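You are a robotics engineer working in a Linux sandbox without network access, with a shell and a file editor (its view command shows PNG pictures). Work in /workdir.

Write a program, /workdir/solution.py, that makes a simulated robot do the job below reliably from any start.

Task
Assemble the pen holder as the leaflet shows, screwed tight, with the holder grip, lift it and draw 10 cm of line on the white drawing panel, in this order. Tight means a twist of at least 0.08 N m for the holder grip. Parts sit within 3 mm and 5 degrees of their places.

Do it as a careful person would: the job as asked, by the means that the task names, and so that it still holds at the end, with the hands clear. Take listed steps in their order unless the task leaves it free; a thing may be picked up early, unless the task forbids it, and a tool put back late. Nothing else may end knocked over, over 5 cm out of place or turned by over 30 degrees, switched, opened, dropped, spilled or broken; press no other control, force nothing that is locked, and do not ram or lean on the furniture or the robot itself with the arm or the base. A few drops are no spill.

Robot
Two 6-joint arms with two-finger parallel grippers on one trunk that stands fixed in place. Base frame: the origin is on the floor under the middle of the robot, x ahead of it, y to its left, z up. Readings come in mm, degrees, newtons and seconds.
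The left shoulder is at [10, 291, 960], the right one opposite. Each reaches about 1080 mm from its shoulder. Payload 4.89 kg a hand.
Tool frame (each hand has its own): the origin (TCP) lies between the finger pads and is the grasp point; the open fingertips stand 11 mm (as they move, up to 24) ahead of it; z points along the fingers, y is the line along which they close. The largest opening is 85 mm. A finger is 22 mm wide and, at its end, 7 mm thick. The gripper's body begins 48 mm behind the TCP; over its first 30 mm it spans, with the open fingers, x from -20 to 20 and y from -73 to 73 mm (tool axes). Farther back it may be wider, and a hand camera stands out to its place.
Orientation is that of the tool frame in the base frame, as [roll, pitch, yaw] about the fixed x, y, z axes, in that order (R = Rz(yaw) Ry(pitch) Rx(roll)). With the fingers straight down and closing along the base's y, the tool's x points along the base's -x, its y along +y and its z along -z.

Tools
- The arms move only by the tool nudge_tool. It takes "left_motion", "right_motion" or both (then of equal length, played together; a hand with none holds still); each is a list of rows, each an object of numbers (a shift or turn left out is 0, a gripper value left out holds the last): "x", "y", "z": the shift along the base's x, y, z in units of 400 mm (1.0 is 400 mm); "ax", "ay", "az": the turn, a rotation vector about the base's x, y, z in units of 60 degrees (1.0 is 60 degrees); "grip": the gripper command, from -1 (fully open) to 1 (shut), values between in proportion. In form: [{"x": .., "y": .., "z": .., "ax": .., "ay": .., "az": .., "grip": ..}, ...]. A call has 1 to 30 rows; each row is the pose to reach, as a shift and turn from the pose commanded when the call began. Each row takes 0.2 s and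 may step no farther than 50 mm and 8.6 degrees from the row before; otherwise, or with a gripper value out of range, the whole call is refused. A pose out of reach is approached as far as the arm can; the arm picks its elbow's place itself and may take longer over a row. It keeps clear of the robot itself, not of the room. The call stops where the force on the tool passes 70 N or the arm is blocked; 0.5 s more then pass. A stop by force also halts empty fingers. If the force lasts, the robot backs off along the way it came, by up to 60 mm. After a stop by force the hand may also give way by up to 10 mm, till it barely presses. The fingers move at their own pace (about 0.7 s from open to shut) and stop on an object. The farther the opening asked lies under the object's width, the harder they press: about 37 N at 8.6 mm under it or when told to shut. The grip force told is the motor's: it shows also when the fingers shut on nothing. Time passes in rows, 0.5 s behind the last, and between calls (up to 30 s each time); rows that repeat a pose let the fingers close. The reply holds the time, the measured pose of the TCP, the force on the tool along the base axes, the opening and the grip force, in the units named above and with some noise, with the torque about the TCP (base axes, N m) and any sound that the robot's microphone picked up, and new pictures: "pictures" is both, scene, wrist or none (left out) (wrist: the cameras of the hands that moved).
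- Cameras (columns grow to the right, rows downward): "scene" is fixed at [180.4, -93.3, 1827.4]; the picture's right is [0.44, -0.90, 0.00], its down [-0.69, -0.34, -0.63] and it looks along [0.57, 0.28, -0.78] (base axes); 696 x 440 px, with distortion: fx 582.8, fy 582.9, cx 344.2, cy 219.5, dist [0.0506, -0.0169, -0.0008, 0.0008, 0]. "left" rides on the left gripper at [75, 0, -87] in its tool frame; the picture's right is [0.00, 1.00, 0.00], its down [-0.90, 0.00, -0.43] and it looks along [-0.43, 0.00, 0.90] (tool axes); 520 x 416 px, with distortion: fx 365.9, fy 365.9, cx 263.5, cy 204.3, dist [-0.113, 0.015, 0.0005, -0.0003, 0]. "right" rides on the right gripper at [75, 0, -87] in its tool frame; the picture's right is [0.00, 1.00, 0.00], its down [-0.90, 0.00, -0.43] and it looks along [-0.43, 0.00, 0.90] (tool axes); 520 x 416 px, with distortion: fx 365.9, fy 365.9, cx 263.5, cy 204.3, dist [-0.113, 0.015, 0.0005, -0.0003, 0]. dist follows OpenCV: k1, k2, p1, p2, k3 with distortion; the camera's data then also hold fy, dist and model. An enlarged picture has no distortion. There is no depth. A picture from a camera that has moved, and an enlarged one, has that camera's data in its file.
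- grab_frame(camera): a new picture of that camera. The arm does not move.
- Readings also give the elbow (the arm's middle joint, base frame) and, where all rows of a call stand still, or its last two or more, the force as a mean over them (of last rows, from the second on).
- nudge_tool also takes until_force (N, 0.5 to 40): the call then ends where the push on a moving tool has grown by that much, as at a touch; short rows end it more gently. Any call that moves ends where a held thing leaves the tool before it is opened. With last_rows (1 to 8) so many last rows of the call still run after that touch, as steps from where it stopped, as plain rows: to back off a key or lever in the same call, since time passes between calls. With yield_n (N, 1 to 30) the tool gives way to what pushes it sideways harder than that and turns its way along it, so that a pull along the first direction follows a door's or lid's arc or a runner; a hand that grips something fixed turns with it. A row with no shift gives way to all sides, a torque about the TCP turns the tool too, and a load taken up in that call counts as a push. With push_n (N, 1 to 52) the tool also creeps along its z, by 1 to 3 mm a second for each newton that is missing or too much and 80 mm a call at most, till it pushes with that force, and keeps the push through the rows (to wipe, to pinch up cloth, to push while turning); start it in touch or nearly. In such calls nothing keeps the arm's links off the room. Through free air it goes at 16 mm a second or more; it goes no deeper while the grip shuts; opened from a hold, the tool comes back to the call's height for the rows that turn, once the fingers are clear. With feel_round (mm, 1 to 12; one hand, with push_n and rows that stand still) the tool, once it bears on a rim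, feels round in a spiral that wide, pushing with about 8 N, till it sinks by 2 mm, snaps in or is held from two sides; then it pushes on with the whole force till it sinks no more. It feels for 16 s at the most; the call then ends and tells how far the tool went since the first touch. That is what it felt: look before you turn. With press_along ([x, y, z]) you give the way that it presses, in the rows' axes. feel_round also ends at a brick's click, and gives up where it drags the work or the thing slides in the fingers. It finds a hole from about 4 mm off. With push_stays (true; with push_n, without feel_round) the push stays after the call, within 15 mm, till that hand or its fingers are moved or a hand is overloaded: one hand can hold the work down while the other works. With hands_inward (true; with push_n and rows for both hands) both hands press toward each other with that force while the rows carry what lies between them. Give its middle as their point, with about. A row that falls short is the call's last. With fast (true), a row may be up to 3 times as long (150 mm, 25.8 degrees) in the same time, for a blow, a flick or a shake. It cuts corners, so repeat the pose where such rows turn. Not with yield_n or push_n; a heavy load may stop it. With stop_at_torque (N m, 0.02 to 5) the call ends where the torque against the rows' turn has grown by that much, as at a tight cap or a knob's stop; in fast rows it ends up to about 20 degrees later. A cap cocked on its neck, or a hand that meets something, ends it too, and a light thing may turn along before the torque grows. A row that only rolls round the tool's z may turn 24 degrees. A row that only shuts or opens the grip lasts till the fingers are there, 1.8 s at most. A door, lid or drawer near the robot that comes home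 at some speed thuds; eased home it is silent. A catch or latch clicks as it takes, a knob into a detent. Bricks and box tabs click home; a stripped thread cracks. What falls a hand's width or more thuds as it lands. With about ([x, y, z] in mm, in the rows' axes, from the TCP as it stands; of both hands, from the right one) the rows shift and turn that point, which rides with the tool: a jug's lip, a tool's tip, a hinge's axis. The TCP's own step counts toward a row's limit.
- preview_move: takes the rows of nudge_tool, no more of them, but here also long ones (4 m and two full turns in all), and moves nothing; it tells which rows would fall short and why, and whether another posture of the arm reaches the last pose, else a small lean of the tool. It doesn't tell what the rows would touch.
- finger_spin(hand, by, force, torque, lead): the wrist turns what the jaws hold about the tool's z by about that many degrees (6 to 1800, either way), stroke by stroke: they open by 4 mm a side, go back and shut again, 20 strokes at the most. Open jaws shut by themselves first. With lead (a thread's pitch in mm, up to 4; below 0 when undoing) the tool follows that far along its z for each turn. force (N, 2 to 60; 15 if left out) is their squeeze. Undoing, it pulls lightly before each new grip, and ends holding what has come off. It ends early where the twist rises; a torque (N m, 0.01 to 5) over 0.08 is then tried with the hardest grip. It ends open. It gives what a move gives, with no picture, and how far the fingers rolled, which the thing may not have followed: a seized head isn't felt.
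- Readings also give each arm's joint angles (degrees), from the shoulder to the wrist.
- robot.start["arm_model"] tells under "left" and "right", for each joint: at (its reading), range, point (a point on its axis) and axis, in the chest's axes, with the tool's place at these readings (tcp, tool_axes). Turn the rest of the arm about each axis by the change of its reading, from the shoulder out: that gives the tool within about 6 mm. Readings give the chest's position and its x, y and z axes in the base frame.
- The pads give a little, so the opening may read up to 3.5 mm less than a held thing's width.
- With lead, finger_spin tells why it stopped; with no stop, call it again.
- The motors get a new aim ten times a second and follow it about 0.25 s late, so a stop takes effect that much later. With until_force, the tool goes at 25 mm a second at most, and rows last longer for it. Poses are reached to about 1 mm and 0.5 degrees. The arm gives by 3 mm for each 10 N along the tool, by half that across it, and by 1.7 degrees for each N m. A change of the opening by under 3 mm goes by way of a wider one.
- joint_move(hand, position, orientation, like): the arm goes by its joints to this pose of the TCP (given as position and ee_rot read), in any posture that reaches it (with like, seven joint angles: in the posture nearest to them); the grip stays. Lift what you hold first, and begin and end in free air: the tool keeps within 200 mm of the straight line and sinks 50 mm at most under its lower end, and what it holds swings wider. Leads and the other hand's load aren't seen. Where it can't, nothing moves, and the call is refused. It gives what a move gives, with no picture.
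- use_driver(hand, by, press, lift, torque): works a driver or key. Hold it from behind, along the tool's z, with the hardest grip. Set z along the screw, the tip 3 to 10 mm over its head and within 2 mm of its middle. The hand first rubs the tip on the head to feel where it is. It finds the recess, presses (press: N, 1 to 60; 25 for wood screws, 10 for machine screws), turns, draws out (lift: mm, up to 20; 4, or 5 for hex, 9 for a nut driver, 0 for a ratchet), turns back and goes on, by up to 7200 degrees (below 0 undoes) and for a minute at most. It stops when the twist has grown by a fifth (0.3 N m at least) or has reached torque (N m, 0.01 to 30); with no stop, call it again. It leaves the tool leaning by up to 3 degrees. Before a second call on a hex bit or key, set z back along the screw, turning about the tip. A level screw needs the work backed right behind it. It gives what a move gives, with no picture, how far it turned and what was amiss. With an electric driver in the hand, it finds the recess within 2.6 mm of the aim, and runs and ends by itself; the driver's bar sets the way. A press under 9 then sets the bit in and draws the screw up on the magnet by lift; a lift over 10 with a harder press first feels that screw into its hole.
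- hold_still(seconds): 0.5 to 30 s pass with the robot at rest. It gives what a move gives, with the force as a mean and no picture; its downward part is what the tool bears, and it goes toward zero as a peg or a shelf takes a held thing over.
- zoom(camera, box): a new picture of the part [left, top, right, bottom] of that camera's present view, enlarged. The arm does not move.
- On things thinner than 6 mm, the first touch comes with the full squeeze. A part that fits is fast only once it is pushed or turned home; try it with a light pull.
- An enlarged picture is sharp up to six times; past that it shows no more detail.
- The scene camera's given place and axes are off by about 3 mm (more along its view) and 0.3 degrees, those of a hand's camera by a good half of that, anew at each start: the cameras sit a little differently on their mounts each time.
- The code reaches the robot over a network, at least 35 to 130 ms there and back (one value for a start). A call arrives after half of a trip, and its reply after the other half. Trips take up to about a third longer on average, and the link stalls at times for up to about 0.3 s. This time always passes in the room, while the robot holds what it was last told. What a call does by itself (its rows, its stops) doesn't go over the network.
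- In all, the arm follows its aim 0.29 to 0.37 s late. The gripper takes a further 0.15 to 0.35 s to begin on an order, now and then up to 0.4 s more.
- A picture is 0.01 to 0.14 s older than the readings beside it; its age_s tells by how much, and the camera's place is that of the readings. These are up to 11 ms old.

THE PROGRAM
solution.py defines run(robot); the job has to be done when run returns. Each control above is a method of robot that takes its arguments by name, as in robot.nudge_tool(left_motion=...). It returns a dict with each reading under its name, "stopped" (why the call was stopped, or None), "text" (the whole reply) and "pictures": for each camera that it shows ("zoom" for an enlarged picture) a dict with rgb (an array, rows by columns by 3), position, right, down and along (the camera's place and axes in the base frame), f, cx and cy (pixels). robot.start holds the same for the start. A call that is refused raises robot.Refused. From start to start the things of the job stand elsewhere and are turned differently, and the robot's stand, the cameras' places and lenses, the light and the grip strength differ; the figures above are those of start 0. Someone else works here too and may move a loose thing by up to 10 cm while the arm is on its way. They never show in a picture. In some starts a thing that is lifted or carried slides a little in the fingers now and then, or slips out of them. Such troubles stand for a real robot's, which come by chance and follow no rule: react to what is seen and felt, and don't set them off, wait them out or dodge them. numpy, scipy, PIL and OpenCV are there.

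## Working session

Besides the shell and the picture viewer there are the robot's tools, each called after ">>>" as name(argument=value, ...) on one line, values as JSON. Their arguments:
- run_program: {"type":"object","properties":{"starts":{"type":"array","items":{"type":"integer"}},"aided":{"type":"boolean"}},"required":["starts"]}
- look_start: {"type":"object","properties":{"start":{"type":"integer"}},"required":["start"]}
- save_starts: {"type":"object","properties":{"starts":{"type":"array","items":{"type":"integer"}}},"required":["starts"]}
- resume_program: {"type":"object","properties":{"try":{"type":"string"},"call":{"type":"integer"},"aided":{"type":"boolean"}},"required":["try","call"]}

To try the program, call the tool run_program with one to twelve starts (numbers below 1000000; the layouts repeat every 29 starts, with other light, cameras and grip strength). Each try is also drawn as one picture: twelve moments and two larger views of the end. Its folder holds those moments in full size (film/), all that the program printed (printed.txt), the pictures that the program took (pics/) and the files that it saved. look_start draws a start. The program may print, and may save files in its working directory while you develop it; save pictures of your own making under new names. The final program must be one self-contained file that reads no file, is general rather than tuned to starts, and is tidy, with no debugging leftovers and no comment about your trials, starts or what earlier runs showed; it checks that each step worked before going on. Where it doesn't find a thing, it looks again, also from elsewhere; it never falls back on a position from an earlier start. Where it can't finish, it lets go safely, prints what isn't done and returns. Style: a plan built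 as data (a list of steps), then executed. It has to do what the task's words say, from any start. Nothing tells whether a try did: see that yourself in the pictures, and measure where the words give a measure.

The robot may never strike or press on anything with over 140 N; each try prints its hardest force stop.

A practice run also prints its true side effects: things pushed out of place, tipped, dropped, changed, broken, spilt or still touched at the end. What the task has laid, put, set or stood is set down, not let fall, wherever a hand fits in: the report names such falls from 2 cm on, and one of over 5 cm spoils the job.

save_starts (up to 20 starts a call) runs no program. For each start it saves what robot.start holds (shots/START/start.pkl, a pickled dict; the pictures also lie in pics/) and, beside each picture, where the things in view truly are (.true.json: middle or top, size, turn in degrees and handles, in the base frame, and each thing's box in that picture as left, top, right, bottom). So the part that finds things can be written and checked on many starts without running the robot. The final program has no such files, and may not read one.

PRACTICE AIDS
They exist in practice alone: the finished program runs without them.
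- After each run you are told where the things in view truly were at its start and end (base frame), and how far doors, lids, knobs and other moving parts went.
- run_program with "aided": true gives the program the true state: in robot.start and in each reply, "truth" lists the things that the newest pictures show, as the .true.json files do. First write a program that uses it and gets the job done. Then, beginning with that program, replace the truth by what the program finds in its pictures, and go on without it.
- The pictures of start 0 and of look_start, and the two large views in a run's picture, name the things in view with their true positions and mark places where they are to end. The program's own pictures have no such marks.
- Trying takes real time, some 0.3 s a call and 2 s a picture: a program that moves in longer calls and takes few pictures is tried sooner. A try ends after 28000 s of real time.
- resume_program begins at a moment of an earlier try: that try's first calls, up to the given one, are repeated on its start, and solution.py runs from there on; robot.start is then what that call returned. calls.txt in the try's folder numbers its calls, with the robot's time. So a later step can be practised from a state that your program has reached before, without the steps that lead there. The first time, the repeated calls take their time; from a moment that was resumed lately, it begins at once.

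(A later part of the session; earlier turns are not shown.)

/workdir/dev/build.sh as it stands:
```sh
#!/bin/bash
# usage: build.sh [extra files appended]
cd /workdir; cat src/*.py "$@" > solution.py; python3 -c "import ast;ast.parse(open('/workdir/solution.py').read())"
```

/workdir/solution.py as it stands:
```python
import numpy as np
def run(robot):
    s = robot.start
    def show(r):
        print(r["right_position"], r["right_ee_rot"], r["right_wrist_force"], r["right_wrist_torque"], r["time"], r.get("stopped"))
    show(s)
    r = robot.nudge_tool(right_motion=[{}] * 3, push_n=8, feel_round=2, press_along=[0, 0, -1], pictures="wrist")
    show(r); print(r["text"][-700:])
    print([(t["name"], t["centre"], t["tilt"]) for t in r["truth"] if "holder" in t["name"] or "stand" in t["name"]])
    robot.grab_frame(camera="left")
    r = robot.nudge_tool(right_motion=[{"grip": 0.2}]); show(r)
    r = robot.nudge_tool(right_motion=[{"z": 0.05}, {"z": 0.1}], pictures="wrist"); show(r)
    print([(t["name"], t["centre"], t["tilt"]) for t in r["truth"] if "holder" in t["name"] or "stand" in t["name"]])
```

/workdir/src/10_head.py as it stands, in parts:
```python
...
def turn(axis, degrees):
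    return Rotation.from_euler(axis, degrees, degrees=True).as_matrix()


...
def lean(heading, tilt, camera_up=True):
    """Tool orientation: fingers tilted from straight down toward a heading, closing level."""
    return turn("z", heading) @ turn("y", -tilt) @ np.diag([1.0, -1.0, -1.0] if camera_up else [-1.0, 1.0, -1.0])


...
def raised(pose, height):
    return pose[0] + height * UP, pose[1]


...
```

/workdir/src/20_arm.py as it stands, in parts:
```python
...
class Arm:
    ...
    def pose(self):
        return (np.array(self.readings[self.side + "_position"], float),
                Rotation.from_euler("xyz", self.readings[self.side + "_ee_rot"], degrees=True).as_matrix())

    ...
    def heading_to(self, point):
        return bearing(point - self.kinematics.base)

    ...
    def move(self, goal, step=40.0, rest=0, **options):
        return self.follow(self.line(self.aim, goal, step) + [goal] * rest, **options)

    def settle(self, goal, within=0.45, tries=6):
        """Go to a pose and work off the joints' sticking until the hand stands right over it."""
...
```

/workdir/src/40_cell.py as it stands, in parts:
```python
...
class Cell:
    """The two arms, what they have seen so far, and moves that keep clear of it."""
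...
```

>>> resume_program(try="021_start10", call=130, aided=true)

```text
start 10: the program ran to its end; ended at 230 s after 4 calls; force stops 0; side effects: none; picture: runs/031_start10/film.png
truly, at the start (base frame, mm): felt refill middle [790.0, -138.0, 955.0], turned -91.0 degrees; spacer middle [789.0, -202.0, 910.0], turned -91.0 degrees; brass weight middle [794.0, -169.0, 914.0], turned -122.0 degrees; holder grip middle [706.0, -212.0, 914.0], turned -64.0 degrees; white drawing panel middle [898.0, 218.0, 884.0], turned -90.0 degrees; reset button middle [459.0, -360.0, 785.0], slid to -0.0 (shut 0.0, open 4.0)
truly, at the end (base frame, mm): holder grip middle [840.0, -20.0, 1043.0], turned -59.0 degrees; white drawing panel middle [898.0, 218.0, 884.0], turned -90.0 degrees; holder barrel middle [840.0, -20.0, 975.0], turned -90.0 degrees; assembly stand middle [840.0, -20.0, 917.0], turned -90.0 degrees; pen holder parts board middle [757.0, -170.0, 912.0], turned -91.0 degrees; drawing frame middle [900.0, 225.0, 883.0], turned -90.0 degrees; pen middle [909.0, 317.0, 894.0], turned 107.0 degrees; pen cap middle [830.0, -323.0, 893.0], turned -70.0 degrees; leaflet middle [1204.0, -56.0, 1013.0], turned -82.0 degrees; wavy contour stand middle [819.0, 446.0, 1019.0], turned -135.0 degrees; board eraser middle [1000.0, -342.0, 894.0], turned -6.0 degrees
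truly, parts that move: reset button slides from 0 (shut) to 4 (open) mm: -0 at the start, -0 to -0 on the way, -0 at the end; wavy front clamp lever turns from 0 (shut) to 90 (open) degrees: -0 at the start, -0 to -0 on the way, -0 at the end; wavy rear clamp lever turns from 0 (shut) to 90 (open) degrees: -0 at the start, -0 to -0 on the way, -0 at the end; spiral front clamp lever turns from 0 (shut) to 90 (open) degrees: -0 at the start, -0 to -0 on the way, -0 at the end; light knob turns from 0 (shut) to 90 (open) degrees: 90 at the start, 90 to 90 on the way, 90 at the end; main switch turns from 0 (shut) to 90 (open) degrees: 90 at the start, 90 to 90 on the way, 90 at the end; wand switch slides from 0 (shut) to 8 (open) mm: 0 at the start, 0 to 0 on the way, 0 at the end; emergency stop slides from 0 (shut) to 8 (open) mm: 0 at the start, 0 to 0 on the way, 0 at the end
[827.2, -27.2, 1066.7] [179.0, -36.3, 37.6] [0.3, 0.0, 0.1] [-0.02, -0.03, 0.02] 210.1 stopped in row 5 (right hand): the force on the tool changed by as much as was asked; the commanded pose now lies on the row's line, as far along as the tool got
[827.4, -29.0, 1066.8] [178.6, -36.8, 37.3] [-0.6, 0.2, 8.1] [0.05, -0.11, 0.0] 227.4 None
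width: 85.2
left_gripper_force: 0.1
left_joint angles: [3.1, 23.4, 0.0, 96.5, 164.0, 50.3, -33.5]
left_elbow: [228.2, 403.9, 1347.3]
right_position: [827.4, -29.0, 1066.8]
right_ee_rot: [178.6, -36.8, 37.3]
right_wrist_force: [-0.6, 0.2, 8.1]
right_mean force: [-0.12, -0.34, 7.78]
right_wrist_torque: [0.05, -0.11, 0.0]
right_grip_width: 24.7
right_gripper_force: 31.7
right_joint angles: [14.6, 35.3, 0.0, 70.1, 140.4, 78.0, 161.6]
right_elbow: [295.7, -351.3, 1306.5]
right joints allow a turn about the tool's z of: [10.0, -330.0]
the right tool went since the first touch: [0.5, -1.7, 0.0]
chest position: [-0.1, 0.0, 960.1]
chest axes: [[1.0, 0.0, 0.0003], [0.0, 1.0, 0.0], [-0.0003, 0.0, 1.0]]
[('holder grip', [839.0, -21.0, 1048.0], 2), ('holder barrel', [840.0, -21.0, 975.0], 2), ('assembly stand', [840.0, -20.0, 917.0], 0), ('pen holder parts board', [757.0, -170.0, 912.0], 0), ('wavy contour stand', [819.0, 446.0, 1019.0], 0)]
[827.3, -29.1, 1066.8] [178.6, -36.8, 37.3] [0.6, 0.0, -0.1] [0.02, 0.03, -0.02] 229.3 None
[828.2, -27.9, 1101.5] [179.1, -36.2, 37.5] [1.0, 0.9, 0.4] [-0.02, 0.0, -0.02] 230.4 None
[('holder grip', [840.0, -20.0, 1043.0], 0), ('holder barrel', [840.0, -20.0, 975.0], 0), ('assembly stand', [840.0, -20.0, 917.0], 0), ('pen holder parts board', [757.0, -170.0, 912.0], 0), ('wavy contour stand', [819.0, 446.0, 1019.0], 0)]
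```

>>> resume_program(try="021_start27", call=71, aided=true)

```text
start 27: the program ran to its end; ended at 159 s after 4 calls; force stops 0; side effects: none; picture: runs/032_start27/film.png
truly, at the start (base frame, mm): felt refill middle [759.0, -16.0, 955.0], turned -76.0 degrees; spacer middle [774.0, -78.0, 910.0], turned -76.0 degrees; brass weight middle [697.0, -59.0, 908.0], turned 13.0 degrees; holder grip middle [712.0, -94.0, 914.0], turned -76.0 degrees; white drawing panel middle [798.0, 368.0, 884.0], turned -90.0 degrees; holder barrel middle [740.0, 130.0, 975.0], turned -90.0 degrees; ruler middle [672.0, -278.0, 882.0], turned -88.0 degrees; pen cap middle [730.0, -173.0, 893.0], turned -70.0 degrees; pen holder parts board middle [735.0, -55.0, 912.0], turned -76.0 degrees
truly, at the end (base frame, mm): felt refill middle [740.0, 130.0, 951.0], turned -72.0 degrees; spacer middle [740.0, 130.0, 1009.0], turned 66.0 degrees; brass weight middle [697.0, -59.0, 908.0], turned 13.0 degrees; holder grip middle [712.0, -93.0, 914.0], turned -76.0 degrees; white drawing panel middle [798.0, 368.0, 884.0], turned -90.0 degrees; holder barrel middle [740.0, 130.0, 975.0], turned -90.0 degrees; assembly stand middle [740.0, 130.0, 917.0], turned -90.0 degrees; pen holder parts board middle [735.0, -55.0, 912.0], turned -76.0 degrees; drawing frame middle [800.0, 375.0, 883.0], turned -90.0 degrees; pen cap middle [730.0, -173.0, 893.0], turned -70.0 degrees; leaflet middle [1065.0, 152.0, 1013.0], turned -88.0 degrees; pen middle [809.0, 467.0, 894.0], turned 107.0 degrees; board eraser middle [900.0, -192.0, 894.0], turned -6.0 degrees; wavy contour stand middle [719.0, 596.0, 1019.0], turned -135.0 degrees
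truly, parts that move: wavy front clamp lever turns from 0 (shut) to 90 (open) degrees: -0 at the start, -0 to -0 on the way, -0 at the end; wand switch slides from 0 (shut) to 8 (open) mm: 0 at the start, 0 to 0 on the way, 0 at the end
[730.1, 118.8, 1065.9] [179.7, -30.5, 49.0] [-0.6, -0.2, 1.6] [-0.02, -0.02, 0.0] 149.6 stopped in row 4 (right hand): the force on the tool changed by as much as was asked; the commanded pose now lies on the row's line, as far along as the tool got
[729.1, 118.7, 1057.9] [179.7, -31.3, 49.1] [-0.2, 0.3, 0.1] [0.05, 0.02, 0.0] 155.8 stopped in row 3 (right hand): it sank and bears again, or is held from two sides; the commanded pose is now the measured one
12.9, 1385.6]
right_position: [729.1, 118.7, 1057.9]
right_ee_rot: [179.7, -31.3, 49.1]
right_wrist_force: [-0.2, 0.3, 0.1]
right_mean force: [-0.72, -0.22, 6.8]
right_wrist_torque: [0.05, 0.02, 0.0]
right_grip_width: 11.3
right_gripper_force: 23.9
right_joint angles: [26.7, 36.6, 0.0, 65.9, 132.0, 78.9, 160.6]
right_elbow: [282.0, -300.4, 1302.5]
right joints allow a turn about the tool's z of: [10.0, -330.0]
the right tool went since the first touch: [-1.1, -0.2, -7.7]
chest position: [0.1, -0.0, 959.9]
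chest axes: [[1.0, 0.0, 0.0], [0.0, 1.0, 0.0], [0.0, 0.0, 1.0]]
stopped in row 3 (right hand): it sank and bears again, or is held from two sides; the commanded pose is now the measured one
[('holder grip', [712.0, -93.0, 914.0], 0), ('holder barrel', [740.0, 130.0, 975.0], 0), ('assembly stand', [740.0, 130.0, 917.0], 0), ('pen holder parts board', [735.0, -55.0, 912.0], 0), ('wavy contour stand', [719.0, 596.0, 1019.0], 0)]
[729.1, 118.7, 1057.9] [179.7, -31.3, 49.1] [0.1, -0.9, -0.6] [0.02, -0.03, 0.03] 157.4 None
[729.7, 117.6, 1097.8] [179.6, -31.2, 49.1] [0.7, 0.2, -0.1] [0.05, 0.0, -0.01] 158.5 None
[('holder grip', [712.0, -93.0, 914.0], 0), ('holder barrel', [740.0, 130.0, 975.0], 0), ('assembly stand', [740.0, 130.0, 917.0], 0), ('pen holder parts board', [735.0, -55.0, 912.0], 0), ('wavy contour stand', [719.0, 596.0, 1019.0], 0)]
```

```bash
cd /workdir; cat > /tmp/exp.py <<'EOF'
def run(robot):
    cell = Cell(robot); arm = cell.right
    cell.left.move(cell.berths[cell.left])
    rng = np.random.default_rng(1)
    A, B, C = [], [], []
    for p in ([780, 25, 1130], [830, 120, 1130], [690, 20, 1130], [735, 170, 1130]):
        R = lean(arm.heading_to(np.array(p)) + 10, 35)
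        for k in range(6):
            goal = (np.array(p) + rng.uniform(-8, 8, 3), R)
            away = (goal[0] + turn("z", 45) @ [-32, 0, 4], R)
            arm.move(away)
            arm.settle(goal); e0 = arm.pose[0] - goal[0]
            arm.move(raised(arm.aim, -8), step=4, rest=1, until_force=5); e1 = arm.pose[0] - goal[0]
            A.append([*e0[:2], *e1[:2]])
            arm.move(away)
            arm.settle(raised(goal, -6), within=0.35); e0 = arm.pose[0] - goal[0]
            arm.move(raised(arm.aim, -2), step=4, rest=1, until_force=5); e1 = arm.pose[0] - goal[0]
            B.append([*e0[:2], *e1[:2]])
            arm.move(away); bias = np.zeros(3); es = []
            arm.move(raised(goal, 8), rest=1)
            for h in (4, 0, -4, -6, -8):
                arm.move((goal[0] + bias + h * UP, R), rest=1); e = (arm.pose[0] - goal[0]) * [1, 1, 0]; bias -= 0.5 * e; es.append(e[:2])
            C.append([*es[-2], *es[-1]])
        for name, X in (("A", A), ("B", B), ("C", C)):
            X = np.array(X[-6:]); print(p, name, "before", np.hypot(X[:, 0], X[:, 1]).round(1), "after", np.hypot(X[:, 2], X[:, 3]).round(1), "mean", X[:, 2:].mean(0).round(2))
    for name, X in (("A", A), ("B", B), ("C", C)):
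        X = np.array(X); print(name, np.sqrt((X[:, 2:] ** 2).sum(1).mean()).round(2))
EOF
dev/build.sh /tmp/exp.py
```

```text
(no output)
```

>>> run_program(starts=[0], aided=true)

```text
start 0: the program ran to its end; ended at 553 s after 480 calls; force stops 0; side effects: none; picture: runs/033_start0/film.png
truly, at the start (base frame, mm): felt refill middle [784.0, 6.0, 955.0], turned -89.0 degrees; spacer middle [727.0, -12.0, 910.0], turned 21.0 degrees; brass weight middle [700.0, -20.0, 914.0], turned -95.0 degrees; holder grip middle [721.0, -59.0, 914.0], turned -89.0 degrees; white drawing panel middle [848.0, 418.0, 884.0], turned -90.0 degrees
truly, at the end (base frame, mm): felt refill middle [784.0, 6.0, 955.0], turned -89.0 degrees; spacer middle [727.0, -12.0, 910.0], turned 21.0 degrees; brass weight middle [700.0, -20.0, 914.0], turned -95.0 degrees; holder grip middle [721.0, -59.0, 914.0], turned -89.0 degrees; white drawing panel middle [848.0, 418.0, 884.0], turned -90.0 degrees; holder barrel middle [790.0, 180.0, 975.0], turned -90.0 degrees; assembly stand middle [790.0, 180.0, 917.0], turned -90.0 degrees; pen holder parts board middle [753.0, -26.0, 912.0], turned -89.0 degrees; pen cap middle [780.0, -123.0, 893.0], turned -70.0 degrees; drawing frame middle [850.0, 425.0, 883.0], turned -90.0 degrees; leaflet middle [1130.0, 215.0, 1013.0], turned -103.0 degrees; board eraser middle [950.0, -142.0, 894.0], turned -6.0 degrees
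truly, parts that move: wand switch slides from 0 (shut) to 8 (open) mm: 0 at the start, 0 to 0 on the way, 0 at the end; light knob turns from 0 (shut) to 90 (open) degrees: 90 at the start, 90 to 90 on the way, 90 at the end; main switch turns from 0 (shut) to 90 (open) degrees: 90 at the start, 90 to 90 on the way, 90 at the end
[780, 25, 1130] A before [0.5 0.9 0.7 0.8 0.3 0.4] after [0.9 0.7 0.5 0.8 1.  0.7] mean [-0.43  0.14]
[780, 25, 1130] B before [0.3 0.3 0.4 0.5 0.6 0.3] after [0.4 0.5 0.9 0.4 1.  1. ] mean [ 0.24 -0.16]
[780, 25, 1130] C before [1.2 0.8 0.4 0.2 0.7 0.5] after [0.2 0.6 0.4 0.5 0.2 1. ] mean [ 0.25 -0.09]
[830, 120, 1130] A before [0.6 0.1 0.3 0.4 0.4 0.4] after [0.6 0.5 0.7 1.5 1.3 1.4] mean [0.04 0.14]
[830, 120, 1130] B before [0.5 0.4 0.2 0.5 0.3 0.9] after [0.5 0.5 0.5 0.5 0.7 0.7] mean [ 0.14 -0.11]
[830, 120, 1130] C before [0.6 1.  0.2 1.2 0.6 1.4] after [0.7 0.9 0.2 1.2 0.4 0.5] mean [-0.39  0.24]
[690, 20, 1130] A before [0.4 0.6 0.3 0.4 0.2 0.3] after [0.5 1.  0.5 0.6 0.8 0.9] mean [-0.22 -0.19]
[690, 20, 1130] B before [0.2 0.3 0.9 0.3 1.  0.5] after [0.5 0.8 1.5 1.1 0.4 1.5] mean [-0.24  0.49]
[690, 20, 1130] C before [0.8 0.6 1.1 0.9 1.  0.3] after [1.1 0.7 1.  0.6 1.  1.9] mean [-0.56 -0.02]
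[735, 170, 1130] A before [0.6 0.4 0.3 0.3 0.3 0.3] after [0.3 0.4 0.6 1.  1.9 0.1] mean [-0.   -0.37]
[735, 170, 1130] B before [0.2 0.6 0.6 0.3 0.3 0.7] after [0.3 0.6 0.8 0.9 0.3 0.5] mean [ 0.03 -0.27]
[735, 170, 1130] C before [0.9 0.5 0.9 0.7 1.9 1.1] after [1.5 0.7 0.8 0.6 0.8 0.2] mean [0.18 0.46]
A 0.9
B 0.77
C 0.84
```

```bash
cd /workdir && ls src dev && wc -l src/*.py
```

```text
dev:
am.py
arm2.py
base.py
build.sh
cam.py
collect.py
data.py
debug.py
ed.py
exp_common.py
hook.sh
kin.py
layouts.py
lib.py
m.png
montage.py
pre.py
stress.py
sum.py
t.py
t_bore.py
t_bore2.py
t_find.py
t_finger.py
t_hold.py
t_model.py
t_pair.py
t_panel.py
t_parts.py
t_peer.py
t_plan.py
t_seat.py

src:
10_head.py
15_shapes.py
20_arm.py
30_vision.py
35_find.py
40_cell.py
50_look.py
55_handle.py
60_steps.py
90_plan.py
  122 src/10_head.py
  178 src/15_shapes.py
  161 src/20_arm.py
  165 src/30_vision.py
  125 src/35_find.py
  300 src/40_cell.py
  158 src/50_look.py
  217 src/55_handle.py
   82 src/60_steps.py
   41 src/90_plan.py
 1549 total
```

```bash
cd /workdir && cat src/10_head.py src/15_shapes.py src/20_arm.py
```

```text
"""Assemble the pen holder, screw it tight, draw a line with it and put it back in its stand.

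Lengths are in mm and angles in degrees. A pose is a pair (position, rotation matrix).
"""
import contextlib
import itertools
from dataclasses import dataclass, replace

import cv2
import numpy as np
from scipy.spatial.transform import Rotation

UP = np.array([0.0, 0.0, 1.0])
ORIGIN = (np.zeros(3), np.eye(3))

# The gripper and its camera (columns: the picture's right, down and along), in the tool frame.
FULL_OPENING = 85.0
CAMERA_AT = np.array([75.0, 0.0, -87.0])
CAMERA_AXES = np.array([[0.0, -0.9026, -0.4305], [1.0, 0.0, 0.0], [0.0, -0.4305, 0.9026]])
LINK_RADII = np.array([75.0] * 6 + [60, 55, 60, 70, 60, 25])

# Heights over the table.
PANEL_HEIGHT = 5.0
STAND_HEIGHT = 16.0
BOARD_HEIGHT = 22.0
MOUTH_HEIGHT = 156.0

# Grasping: the fingers' tilts from a part's axis, how much wider than the part they open, and the height to look from.
TILTS = (0, 15, 25, 35, 45, 55, 65, 75, 85)
JAW_ROOM = 9.0
HOVER = 60.0

# Looking: shifts of the hands from their homes, pairs of angles to see a spot from, and half the width searched round it.
LOOKOUTS = ((0, 0, 0), (60, 80, 20), (-40, -80, 40))
SIDES = ((12, -10), (-16, 6), (20, 0))
OBLIQUES = ((0, 38), (38, 5), (-38, 5))
SEARCH_REACH = 115.0

THREAD_PITCH = 1.5
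THREAD_LENGTH = 4.7
TIGHT = 0.2
LINE_LENGTH = 125.0
LINE_NEEDED = 105.0

# Hue and saturation of the materials, each as (lowest, highest, softness).
COLOURS = {
    "blue": ((208, 238, 10), (0.45, 2, 0.2)),
    "purple": ((255, 300, 10), (0.3, 2, 0.2)),
    "orange": ((18, 37, 6), (0.54, 2, 0.12)),
    "brass": ((32, 62, 5), (0.48, 2, 0.1)),
    "wood": ((23, 42, 6), (0.2, 0.48, 0.1)),
    "white": ((-99, 999, 1), (-1, 0.2, 0.1)),
}
COLOUR_WEIGHT = 0.5


class Failed(Exception):
    """A step could not be done."""


class Mishap(Failed):
    """Something went amiss that a new attempt may put right."""


# ---------------------------------------------------------------- geometry

def turn(axis, degrees):
    return Rotation.from_euler(axis, degrees, degrees=True).as_matrix()


def unit(v):
    return v / (np.linalg.norm(v, axis=-1, keepdims=True) + 1e-12)


def bearing(v):
    return np.degrees(np.arctan2(v[1], v[0]))


def angle_between(a, b):
    return np.degrees(np.arctan2(np.linalg.norm(np.cross(a, b)), a @ b))


def swing(a, b, share=1.0):
    """The shortest rotation from direction a toward direction b."""
    return Rotation.from_rotvec(unit(np.cross(a, b)) * np.radians(angle_between(a, b)) * share).as_matrix()


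def lean(heading, tilt, camera_up=True):
    """Tool orientation: fingers tilted from straight down toward a heading, closing level."""
    return turn("z", heading) @ turn("y", -tilt) @ np.diag([1.0, -1.0, -1.0] if camera_up else [-1.0, 1.0, -1.0])


def compose(a, b):
    return a[0] + a[1] @ b[0], a[1] @ b[1]


def inverse(a):
    return -a[1].T @ a[0], a[1].T


def placed(pose, points):
    return pose[0] + points @ pose[1].T


def raised(pose, height):
    return pose[0] + height * UP, pose[1]


def grid(*axes):
    return np.stack(np.meshgrid(*axes, indexing="ij"), -1).reshape(-1, len(axes))


def ring(radius, height):
    angles = np.arange(12) * np.pi / 6
    return np.stack([radius * np.cos(angles), radius * np.sin(angles), np.full(12, float(height))], -1)


def fingertip(opening):
    """How far the fingertips stand ahead of the TCP."""
    return float(np.interp(opening, [0, 12, 25, 45, 65, 85], [24.0, 23.8, 23.2, 21.0, 17.2, 11.0]))



# ---------------------------------------------------------------- shapes

def outside(*excesses):
    """Signed distance from a shape, given by how much a point passes each of its limits."""
    excess = np.stack(excesses)
    return np.linalg.norm(np.maximum(excess, 0), axis=0) + np.minimum(excess.max(0), 0)


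@dataclass(frozen=True)
class Round:
    """A cylinder or tube along z."""
    radius: float
    low: float
    high: float
    colour: str = None
    bore: float = 0.0
    bevel: float = 0.0
    at: tuple = (0.0, 0.0)

    def distance(self, points):
        r, z = np.hypot(points[..., 0] - self.at[0], points[..., 1] - self.at[1]), points[..., 2]
        radial = np.maximum(r - self.radius, self.bore - r) if self.bore else r - self.radius
        return outside(radial, np.maximum(self.low - z, z - self.high))

    def on(self, radius, angle, z):
        return np.stack(np.broadcast_arrays(self.at[0] + radius * np.cos(angle), self.at[1] + radius * np.sin(angle), z), -1)

    def edges(self, eye):
        """Polylines of its rims and of its two flanks as an eye sees them."""
        rims = {(self.radius, self.low + self.bevel), (self.radius, self.high - self.bevel)}
        rims |= {(r, z) for r in (self.radius - self.bevel, self.bore) for z in (self.low, self.high) if r}
        toward = eye[:2] - self.at
        flank = np.arccos(min(self.radius / (np.linalg.norm(toward) + 1e-9), 1))
        return ([self.on(r, np.linspace(0, 2 * np.pi, 25), z) for r, z in sorted(rims)]
                + [self.on(self.radius, np.radians(bearing(toward)) + sign * flank, np.linspace(self.low, self.high, 11))
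                   for sign in (1, -1)])

    def skin(self):
        """Points on its surface, with outward normals as long as the area that each stands for."""
        angle, share = grid(np.arange(12) * np.pi / 6, [0.2, 0.5, 0.8]).T
        side = self.on(self.radius, angle, self.low + share * (self.high - self.low))
        radial = np.stack([np.cos(angle), np.sin(angle), 0 * angle], -1) * 2 * np.pi * self.radius * (self.high - self.low)
        ends = [self.on(self.bore + share * (self.radius - self.bore), angle, z) for z in (self.low, self.high)]
        axial = np.tile(UP * np.pi * (self.radius ** 2 - self.bore ** 2), (len(angle), 1))
        return np.vstack([side, *ends]), np.vstack([radial, -axial, axial]) / len(angle)


@dataclass(frozen=True)
class Block:
    """A box."""
    half: tuple
    low: float
    high: float
    colour: str = None
    at: tuple = (0.0, 0.0)

    @property
    def centre(self):
        return np.array([*self.at, (self.low + self.high) / 2])

    @property
    def reach(self):
        return np.array([*self.half, (self.high - self.low) / 2])

    def distance(self, points):
        return outside(*np.moveaxis(np.abs(points - self.centre) - self.reach, -1, 0))

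    def edges(self, eye):
        return [self.centre + self.reach * np.roll(grid(np.linspace(-1, 1, 11), [a], [b]), axis, 1)
                for axis in range(3) for a in (-1, 1) for b in (-1, 1)]

    def hull(self):
        """Points all over its faces."""
        shares = grid(*(np.linspace(-1, 1, int(np.clip(reach / 2.5, 1, 7)) + 1) for reach in self.reach))
        return self.centre + self.reach * shares[np.abs(shares).max(1) == 1]

    def skin(self):
        spots = np.linspace(-0.75, 0.75, 4)
        faces = [(axis, sign) for axis in range(3) for sign in (-1, 1)]
        points = [self.centre + self.reach * np.roll(grid([sign], spots, spots), axis, 1) for axis, sign in faces]
        normals = [np.tile(np.eye(3)[axis] * sign * self.reach.prod() / self.reach[axis] / 4, (16, 1)) for axis, sign in faces]
        return np.vstack(points), np.vstack(normals)


@dataclass(frozen=True)
class Body:
    """Round and boxy pieces that stand together at a pose."""
    pieces: tuple
    pose: tuple

    def distance(self, points):
        local = (points - self.pose[0]) @ self.pose[1]
        return np.min([piece.distance(local) for piece in self.pieces], 0)


def gripper(opening):
    """The gripper with its camera, in the tool frame."""
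    tip, gap = fingertip(opening), opening / 2
    finger = [(11.0, 0.0, 7.5, -38.0, 0.0), (7.5, 7.5, 15.0, -38.0, -5.0), (13.0, 2.0, 28.0, -70.0, -40.0)]
    return (*(Block((wide, (outer - inner) / 2), tip + low, tip + high, at=(0.0, sign * (gap + (inner + outer) / 2)))
              for wide, inner, outer, low, high in finger for sign in (1, -1)),
            Block((20.0, 68.0), -78.0, -48.0), Block((38.0, 60.0), -150.0, -78.0))


def pad(opening):
    """Points all over a finger's pad, in the tool frame."""
    return grid(np.arange(-11, 11.1, 0.5), [opening / 2], fingertip(opening) - np.arange(0, 38, 0.5))


OPEN_PADS = tuple(Block((10.8, (outer - inner) / 2), -26.0, 11.1, at=(0.0, sign * (inner + outer) / 2))
                  for inner, outer in ((42.6, 44.3), (44.3, 49.1)) for sign in (1, -1))
CAMERA = Block((30.0, 25.0), -120.0, -90.0, at=(70.0, 0.0))

# About the barrel's mouth: the barrel, its stand, and the cell's table, front posts and wire frames.
BARREL = (Round(8.3, -10, 0, bore=6.6, bevel=0.6), Round(9.0, -82, -10, "blue", bore=6.6))
FULL_BARREL = (Round(8.3, -82, 0),)
TABLE = Block((999, 999), -999, -MOUTH_HEIGHT)
STAND = (TABLE, Block((45, 55), -MOUTH_HEIGHT, STAND_HEIGHT - MOUTH_HEIGHT), Round(19, -MOUTH_HEIGHT, -82))
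FIXTURES = (TABLE, Round(50, -999, 999, at=(-110, -520)), Round(50, -999, 999, at=(-110, 670)),
            Round(80, -999, 125, at=(0, 500)))

# About the middles of their top faces.
BOARD = (Block((65, 65), -BOARD_HEIGHT, 0, "wood"),
         Round(11.3, 0, 42, "white", bore=7.0, at=(32, 32)), Round(2.2, 0, 8, "white", at=(32, -32)),
         Block((10, 10), 0, 4, at=(-32, 32)), Round(7.0, 0, 6, "white", at=(-32, -32)))
PANEL = (Block((85, 135), -0.5, 0, "white"), Block((106, 157), -PANEL_HEIGHT, -0.5))


@dataclass(frozen=True)
class Part:
    """A loose part. Its origin is its foot, which comes to sit `seat` mm over the barrel's mouth.

    The fingers leave its lowest `free` mm free."""
    name: str
    pieces: tuple
    colour: str
    length: float
    width: float
    free: float
    seat: float
    square: bool = False
    reversible: bool = False

    @property
    def middle(self):
        return UP * self.length / 2

    @property
    def handle(self):
        """The middle of the stretch that the fingers take."""
        return UP * min(self.length - (self.width if self.square else min(self.length, 24)) / 2, self.free + 15)

    @property
    def depth(self):
        """How far the fingers may pass its axis when it lies flat."""
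        return min(10.0, self.width / 2 - 1.7)

    @property
    def stands(self):
        return self.length < 2.5 * self.width

    def turned(self, pose, rotation):
        """The pose after a turn about the part's handle."""
        return compose(pose, (self.handle - rotation @ self.handle, rotation))


REFILL = Part("refill", (Round(1.0, 0, 5), Round(2.2, 5, 15), Round(3.5, 15, 22), Round(6, 22, 84, "purple"),
                         Round(6, 84, 90, "white"), Round(6, 90, 100, "purple", bevel=0.7)), "purple", 100, 12, 82, -135)
SPACER = Part("spacer", (Round(6, 0, 16, "white", bore=2.9, bevel=0.8),), "white", 16, 12, 5.5, -35, reversible=True)
WEIGHT = Part("weight", (Round(6, 0, 24, "brass", bevel=0.8),), "brass", 24, 12, 10, -19, reversible=True)
GRIP = Part("grip", (Block((12.5, 12.5), 0, 25, "orange"),), "orange", 25, 25, 6, -5.3, square=True)
HOLDER = Part("holder", (Round(1.0, 1, 6), Round(6.7, 14, 23), Round(8.8, 23, 45, "blue"), Round(9, 55, 125, "blue"),
                         Block((12.5, 12.5), 125, 150, "orange")), "blue", 150, 25, 116, -135, square=True)
# A fallen holder may lie on an edge of its grip, so it is taken by its round barrel.
FALLEN = replace(HOLDER, width=18, free=80, square=False)


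# ---------------------------------------------------------------- arms

class Kinematics:
    """Closed-form inverse kinematics of one arm, elbow up and wrist outward."""

    def __init__(self, model, chest):
        points, axes = np.array(model["point"]) + chest, np.array(model["axis"])
        across = axes[1]

        def span(a, b):
            return np.linalg.norm(np.cross(points[b] - points[a], across))

        self.base, self.sense, self.range = points[0], axes[0][2], np.array(model["range"])
        self.offset = (points[5] - points[0]) @ across
        self.upper, self.fore = span(1, 3), span(3, 4)
        self.wrist = (points[6] - points[5]) @ np.cross(across, UP)
        self.hand = points[5][2] - model["tcp"][2] - chest[2]

    def solve(self, pose):
        """Joint angles, the reach to spare, and the arm's corner points from the elbow to the TCP."""
        p, R = pose
        flange = p - self.hand * R[:, 2]
        w = flange - self.base
        yaw = np.arctan2(w[1], w[0]) - np.arcsin(np.clip(self.offset / np.hypot(w[0], w[1]), -1, 1))
        out, across = np.array([np.cos(yaw), np.sin(yaw), 0]), np.array([-np.sin(yaw), np.cos(yaw), 0])
        link = unit(np.cross(R[:, 2], across))
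        u, v = (w - self.wrist * link) @ out, (w - self.wrist * link)[2]
        bend = np.arccos(np.clip((u * u + v * v - self.upper ** 2 - self.fore ** 2) / (2 * self.upper * self.fore), -1, 1))
        lift = np.arctan2(u, v) - np.arctan2(self.fore * np.sin(bend), self.upper + self.fore * np.cos(bend))
        joints = np.degrees([self.sense * yaw, lift, 0, bend, lift + bend + np.arctan2(link[2], link @ out),
                             np.arccos(self.sense * R[:, 2] @ across),
                             -self.sense * np.arctan2(-R[:, 1] @ link, -R[:, 0] @ link)])
        corners = np.array([self.base + self.upper * (np.sin(lift) * out + np.cos(lift) * UP),
                            self.base + u * out + v * UP, flange - self.wrist * link, flange, p])
        return joints, self.upper + self.fore - np.hypot(u, v), corners


def links(corners):
    """The middles of balls that cover an arm from its elbow on."""
    return np.vstack([np.linspace(*corners[:2], 6), corners[2], np.linspace(*corners[3:], 5)])


class Arm:
    """One arm: its commanded pose, its readings, its moves and its camera."""

    def __init__(self, robot, side, readings):
        self.robot, self.side, self.readings = robot, side, readings
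        self.kinematics = Kinematics(readings["arm_model"][side], np.array(readings["chest position"]))
        self.lens = readings["pictures"][side]
        self.mount, self.balance = (CAMERA_AT, CAMERA_AXES), np.ones(3)
        self.aim, self.hold = self.pose, None

    @property
    def pose(self):
        return (np.array(self.readings[self.side + "_position"], float),
                Rotation.from_euler("xyz", self.readings[self.side + "_ee_rot"], degrees=True).as_matrix())

    @property
    def opening(self):
        return self.readings[self.side + "_grip_width"]

    @property
    def force(self):
        return np.array(self.readings[self.side + "_wrist_force"])

    @property
    def torque(self):
        return np.array(self.readings[self.side + "_wrist_torque"])

    @property
    def hand(self):
        return Body(gripper(self.opening), self.pose)

    def roll(self, pose):
        return self.kinematics.solve(pose)[0][6]

    def heading_to(self, point):
        return bearing(point - self.kinematics.base)

    def follow(self, poses, opening=None, **options):
        """Run through the poses, one a row. True if the last one was reached with no stop."""
        for first in range(0, len(poses), 30):
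            part, rows = poses[first:first + 30], []
            for p, R in part:
                spin = Rotation.from_matrix(R @ self.aim[1].T).as_rotvec(degrees=True)
                row = dict(zip(("x", "y", "z", "ax", "ay", "az"), map(float, [*(p - self.aim[0]) / 400, *spin / 60])))
                if opening is not None:
                    row["grip"] = float(np.clip(1 - 2 * opening / FULL_OPENING, -1, 1))
                rows.append(row)
            try:
                self.readings.update(self.robot.nudge_tool(**{self.side + "_motion": rows}, **options))
            except self.robot.Refused as refusal:
                raise Mishap(f"a move was refused: {refusal}") from refusal
            arrived = not self.readings["stopped"] and np.linalg.norm(self.pose[0] - part[-1][0]) < 8
            self.aim = part[-1] if arrived else self.pose
            if self.hold and not self.hold.fits(self.opening):
                raise Mishap(f"the {self.hold.part.name} has slipped out of the fingers")
            if not arrived:
                return False
        return True

    def line(self, start, goal, step=40.0):
        """Poses along a straight line, with the wrist rolling the way that its joint allows."""
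        (p0, R0), (p1, R1) = start, goal
        roll0, roll1 = self.roll(start), self.roll(goal)
        count = int(np.ceil(max(np.linalg.norm(p1 - p0) / step, 1)))
        while True:
            poses = [start]
            for share in np.arange(1, count + 1) / count:
                p, R = p0 + share * (p1 - p0), swing(R0[:, 2], R1[:, 2], share) @ R0
                lag = roll0 + share * (roll1 - roll0) - self.roll((p, R))
                poses.append((p, R @ turn("z", self.kinematics.sense * lag)))
            widest = max(Rotation.from_matrix(b[1] @ a[1].T).magnitude() for a, b in zip(poses, poses[1:]))
            if np.degrees(widest) < 8.3:
                return poses[1:]
            count = int(np.ceil(count * np.degrees(widest) / 8.0))

    def move(self, goal, step=40.0, rest=0, **options):
        return self.follow(self.line(self.aim, goal, step) + [goal] * rest, **options)

    def settle(self, goal, within=0.45, tries=6):
        """Go to a pose and work off the joints' sticking until the hand stands right over it."""
        bias = np.zeros(3)
        for _ in range(tries):
            if not self.move((goal[0] + bias, goal[1]), rest=1):
                return False
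            error = self.pose[0] - goal[0]
            if np.hypot(error[0], error[1]) < within and abs(error[2]) < 1.0:
                break
            bias -= 0.6 * error
        return True

    def grip(self, opening):
        self.follow([self.aim], opening=opening)

    def look(self, point=None, reach=None):
        """A sharp picture of all that the hand's camera sees, or of so many mm round a point."""
        size = np.array(self.lens["rgb"].shape[1::-1])
        camera, half, middle = compose(self.pose, self.mount), size / 2, size / 2
        if point is not None:
            local = (point - camera[0]) @ camera[1]
            slope = local[:2] / local[2]
            middle = slope * (1 + self.lens["dist"][0] * slope @ slope) * self.lens["f"] + [self.lens["cx"], self.lens["cy"]]
            half = half * np.clip(reach * self.lens["f"] / local[2] / half[1], 1 / 6, 1)
            middle = np.clip(middle, half, size - half)
        reply = self.robot.zoom(camera=self.side, box=[int(round(v)) for v in (*(middle - half), *(middle + half))])
        self.readings.update(reply)
        return View(reply["pictures"]["zoom"], compose(self.pose, self.mount), self.hand, self.balance)

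    def calibrate(self):
        """Learn the camera's true seat from the open fingers in its picture, and its colour cast from the grey table."""
        view = self.look()
        view.hand = Body(view.hand.pieces[-1:], view.hand.pose)
        pads = fit(Body(OPEN_PADS, view.hand.pose), [view], [2, 2, 3, 0.1, 0.1, 0.1], (view.camera[0], view.hand.pose[1]))
        if pads.edge < 0.45:
            raise Mishap(f"the {self.side} camera does not show its fingers")
        self.mount = compose(inverse(pads.body.pose), view.camera)
        lit = view.rgb[(view.rgb.max(2) < 245) & (view.rgb.min(2) > 40)]
        self.balance = np.median(lit[:, 1:2] / lit, 0)
```

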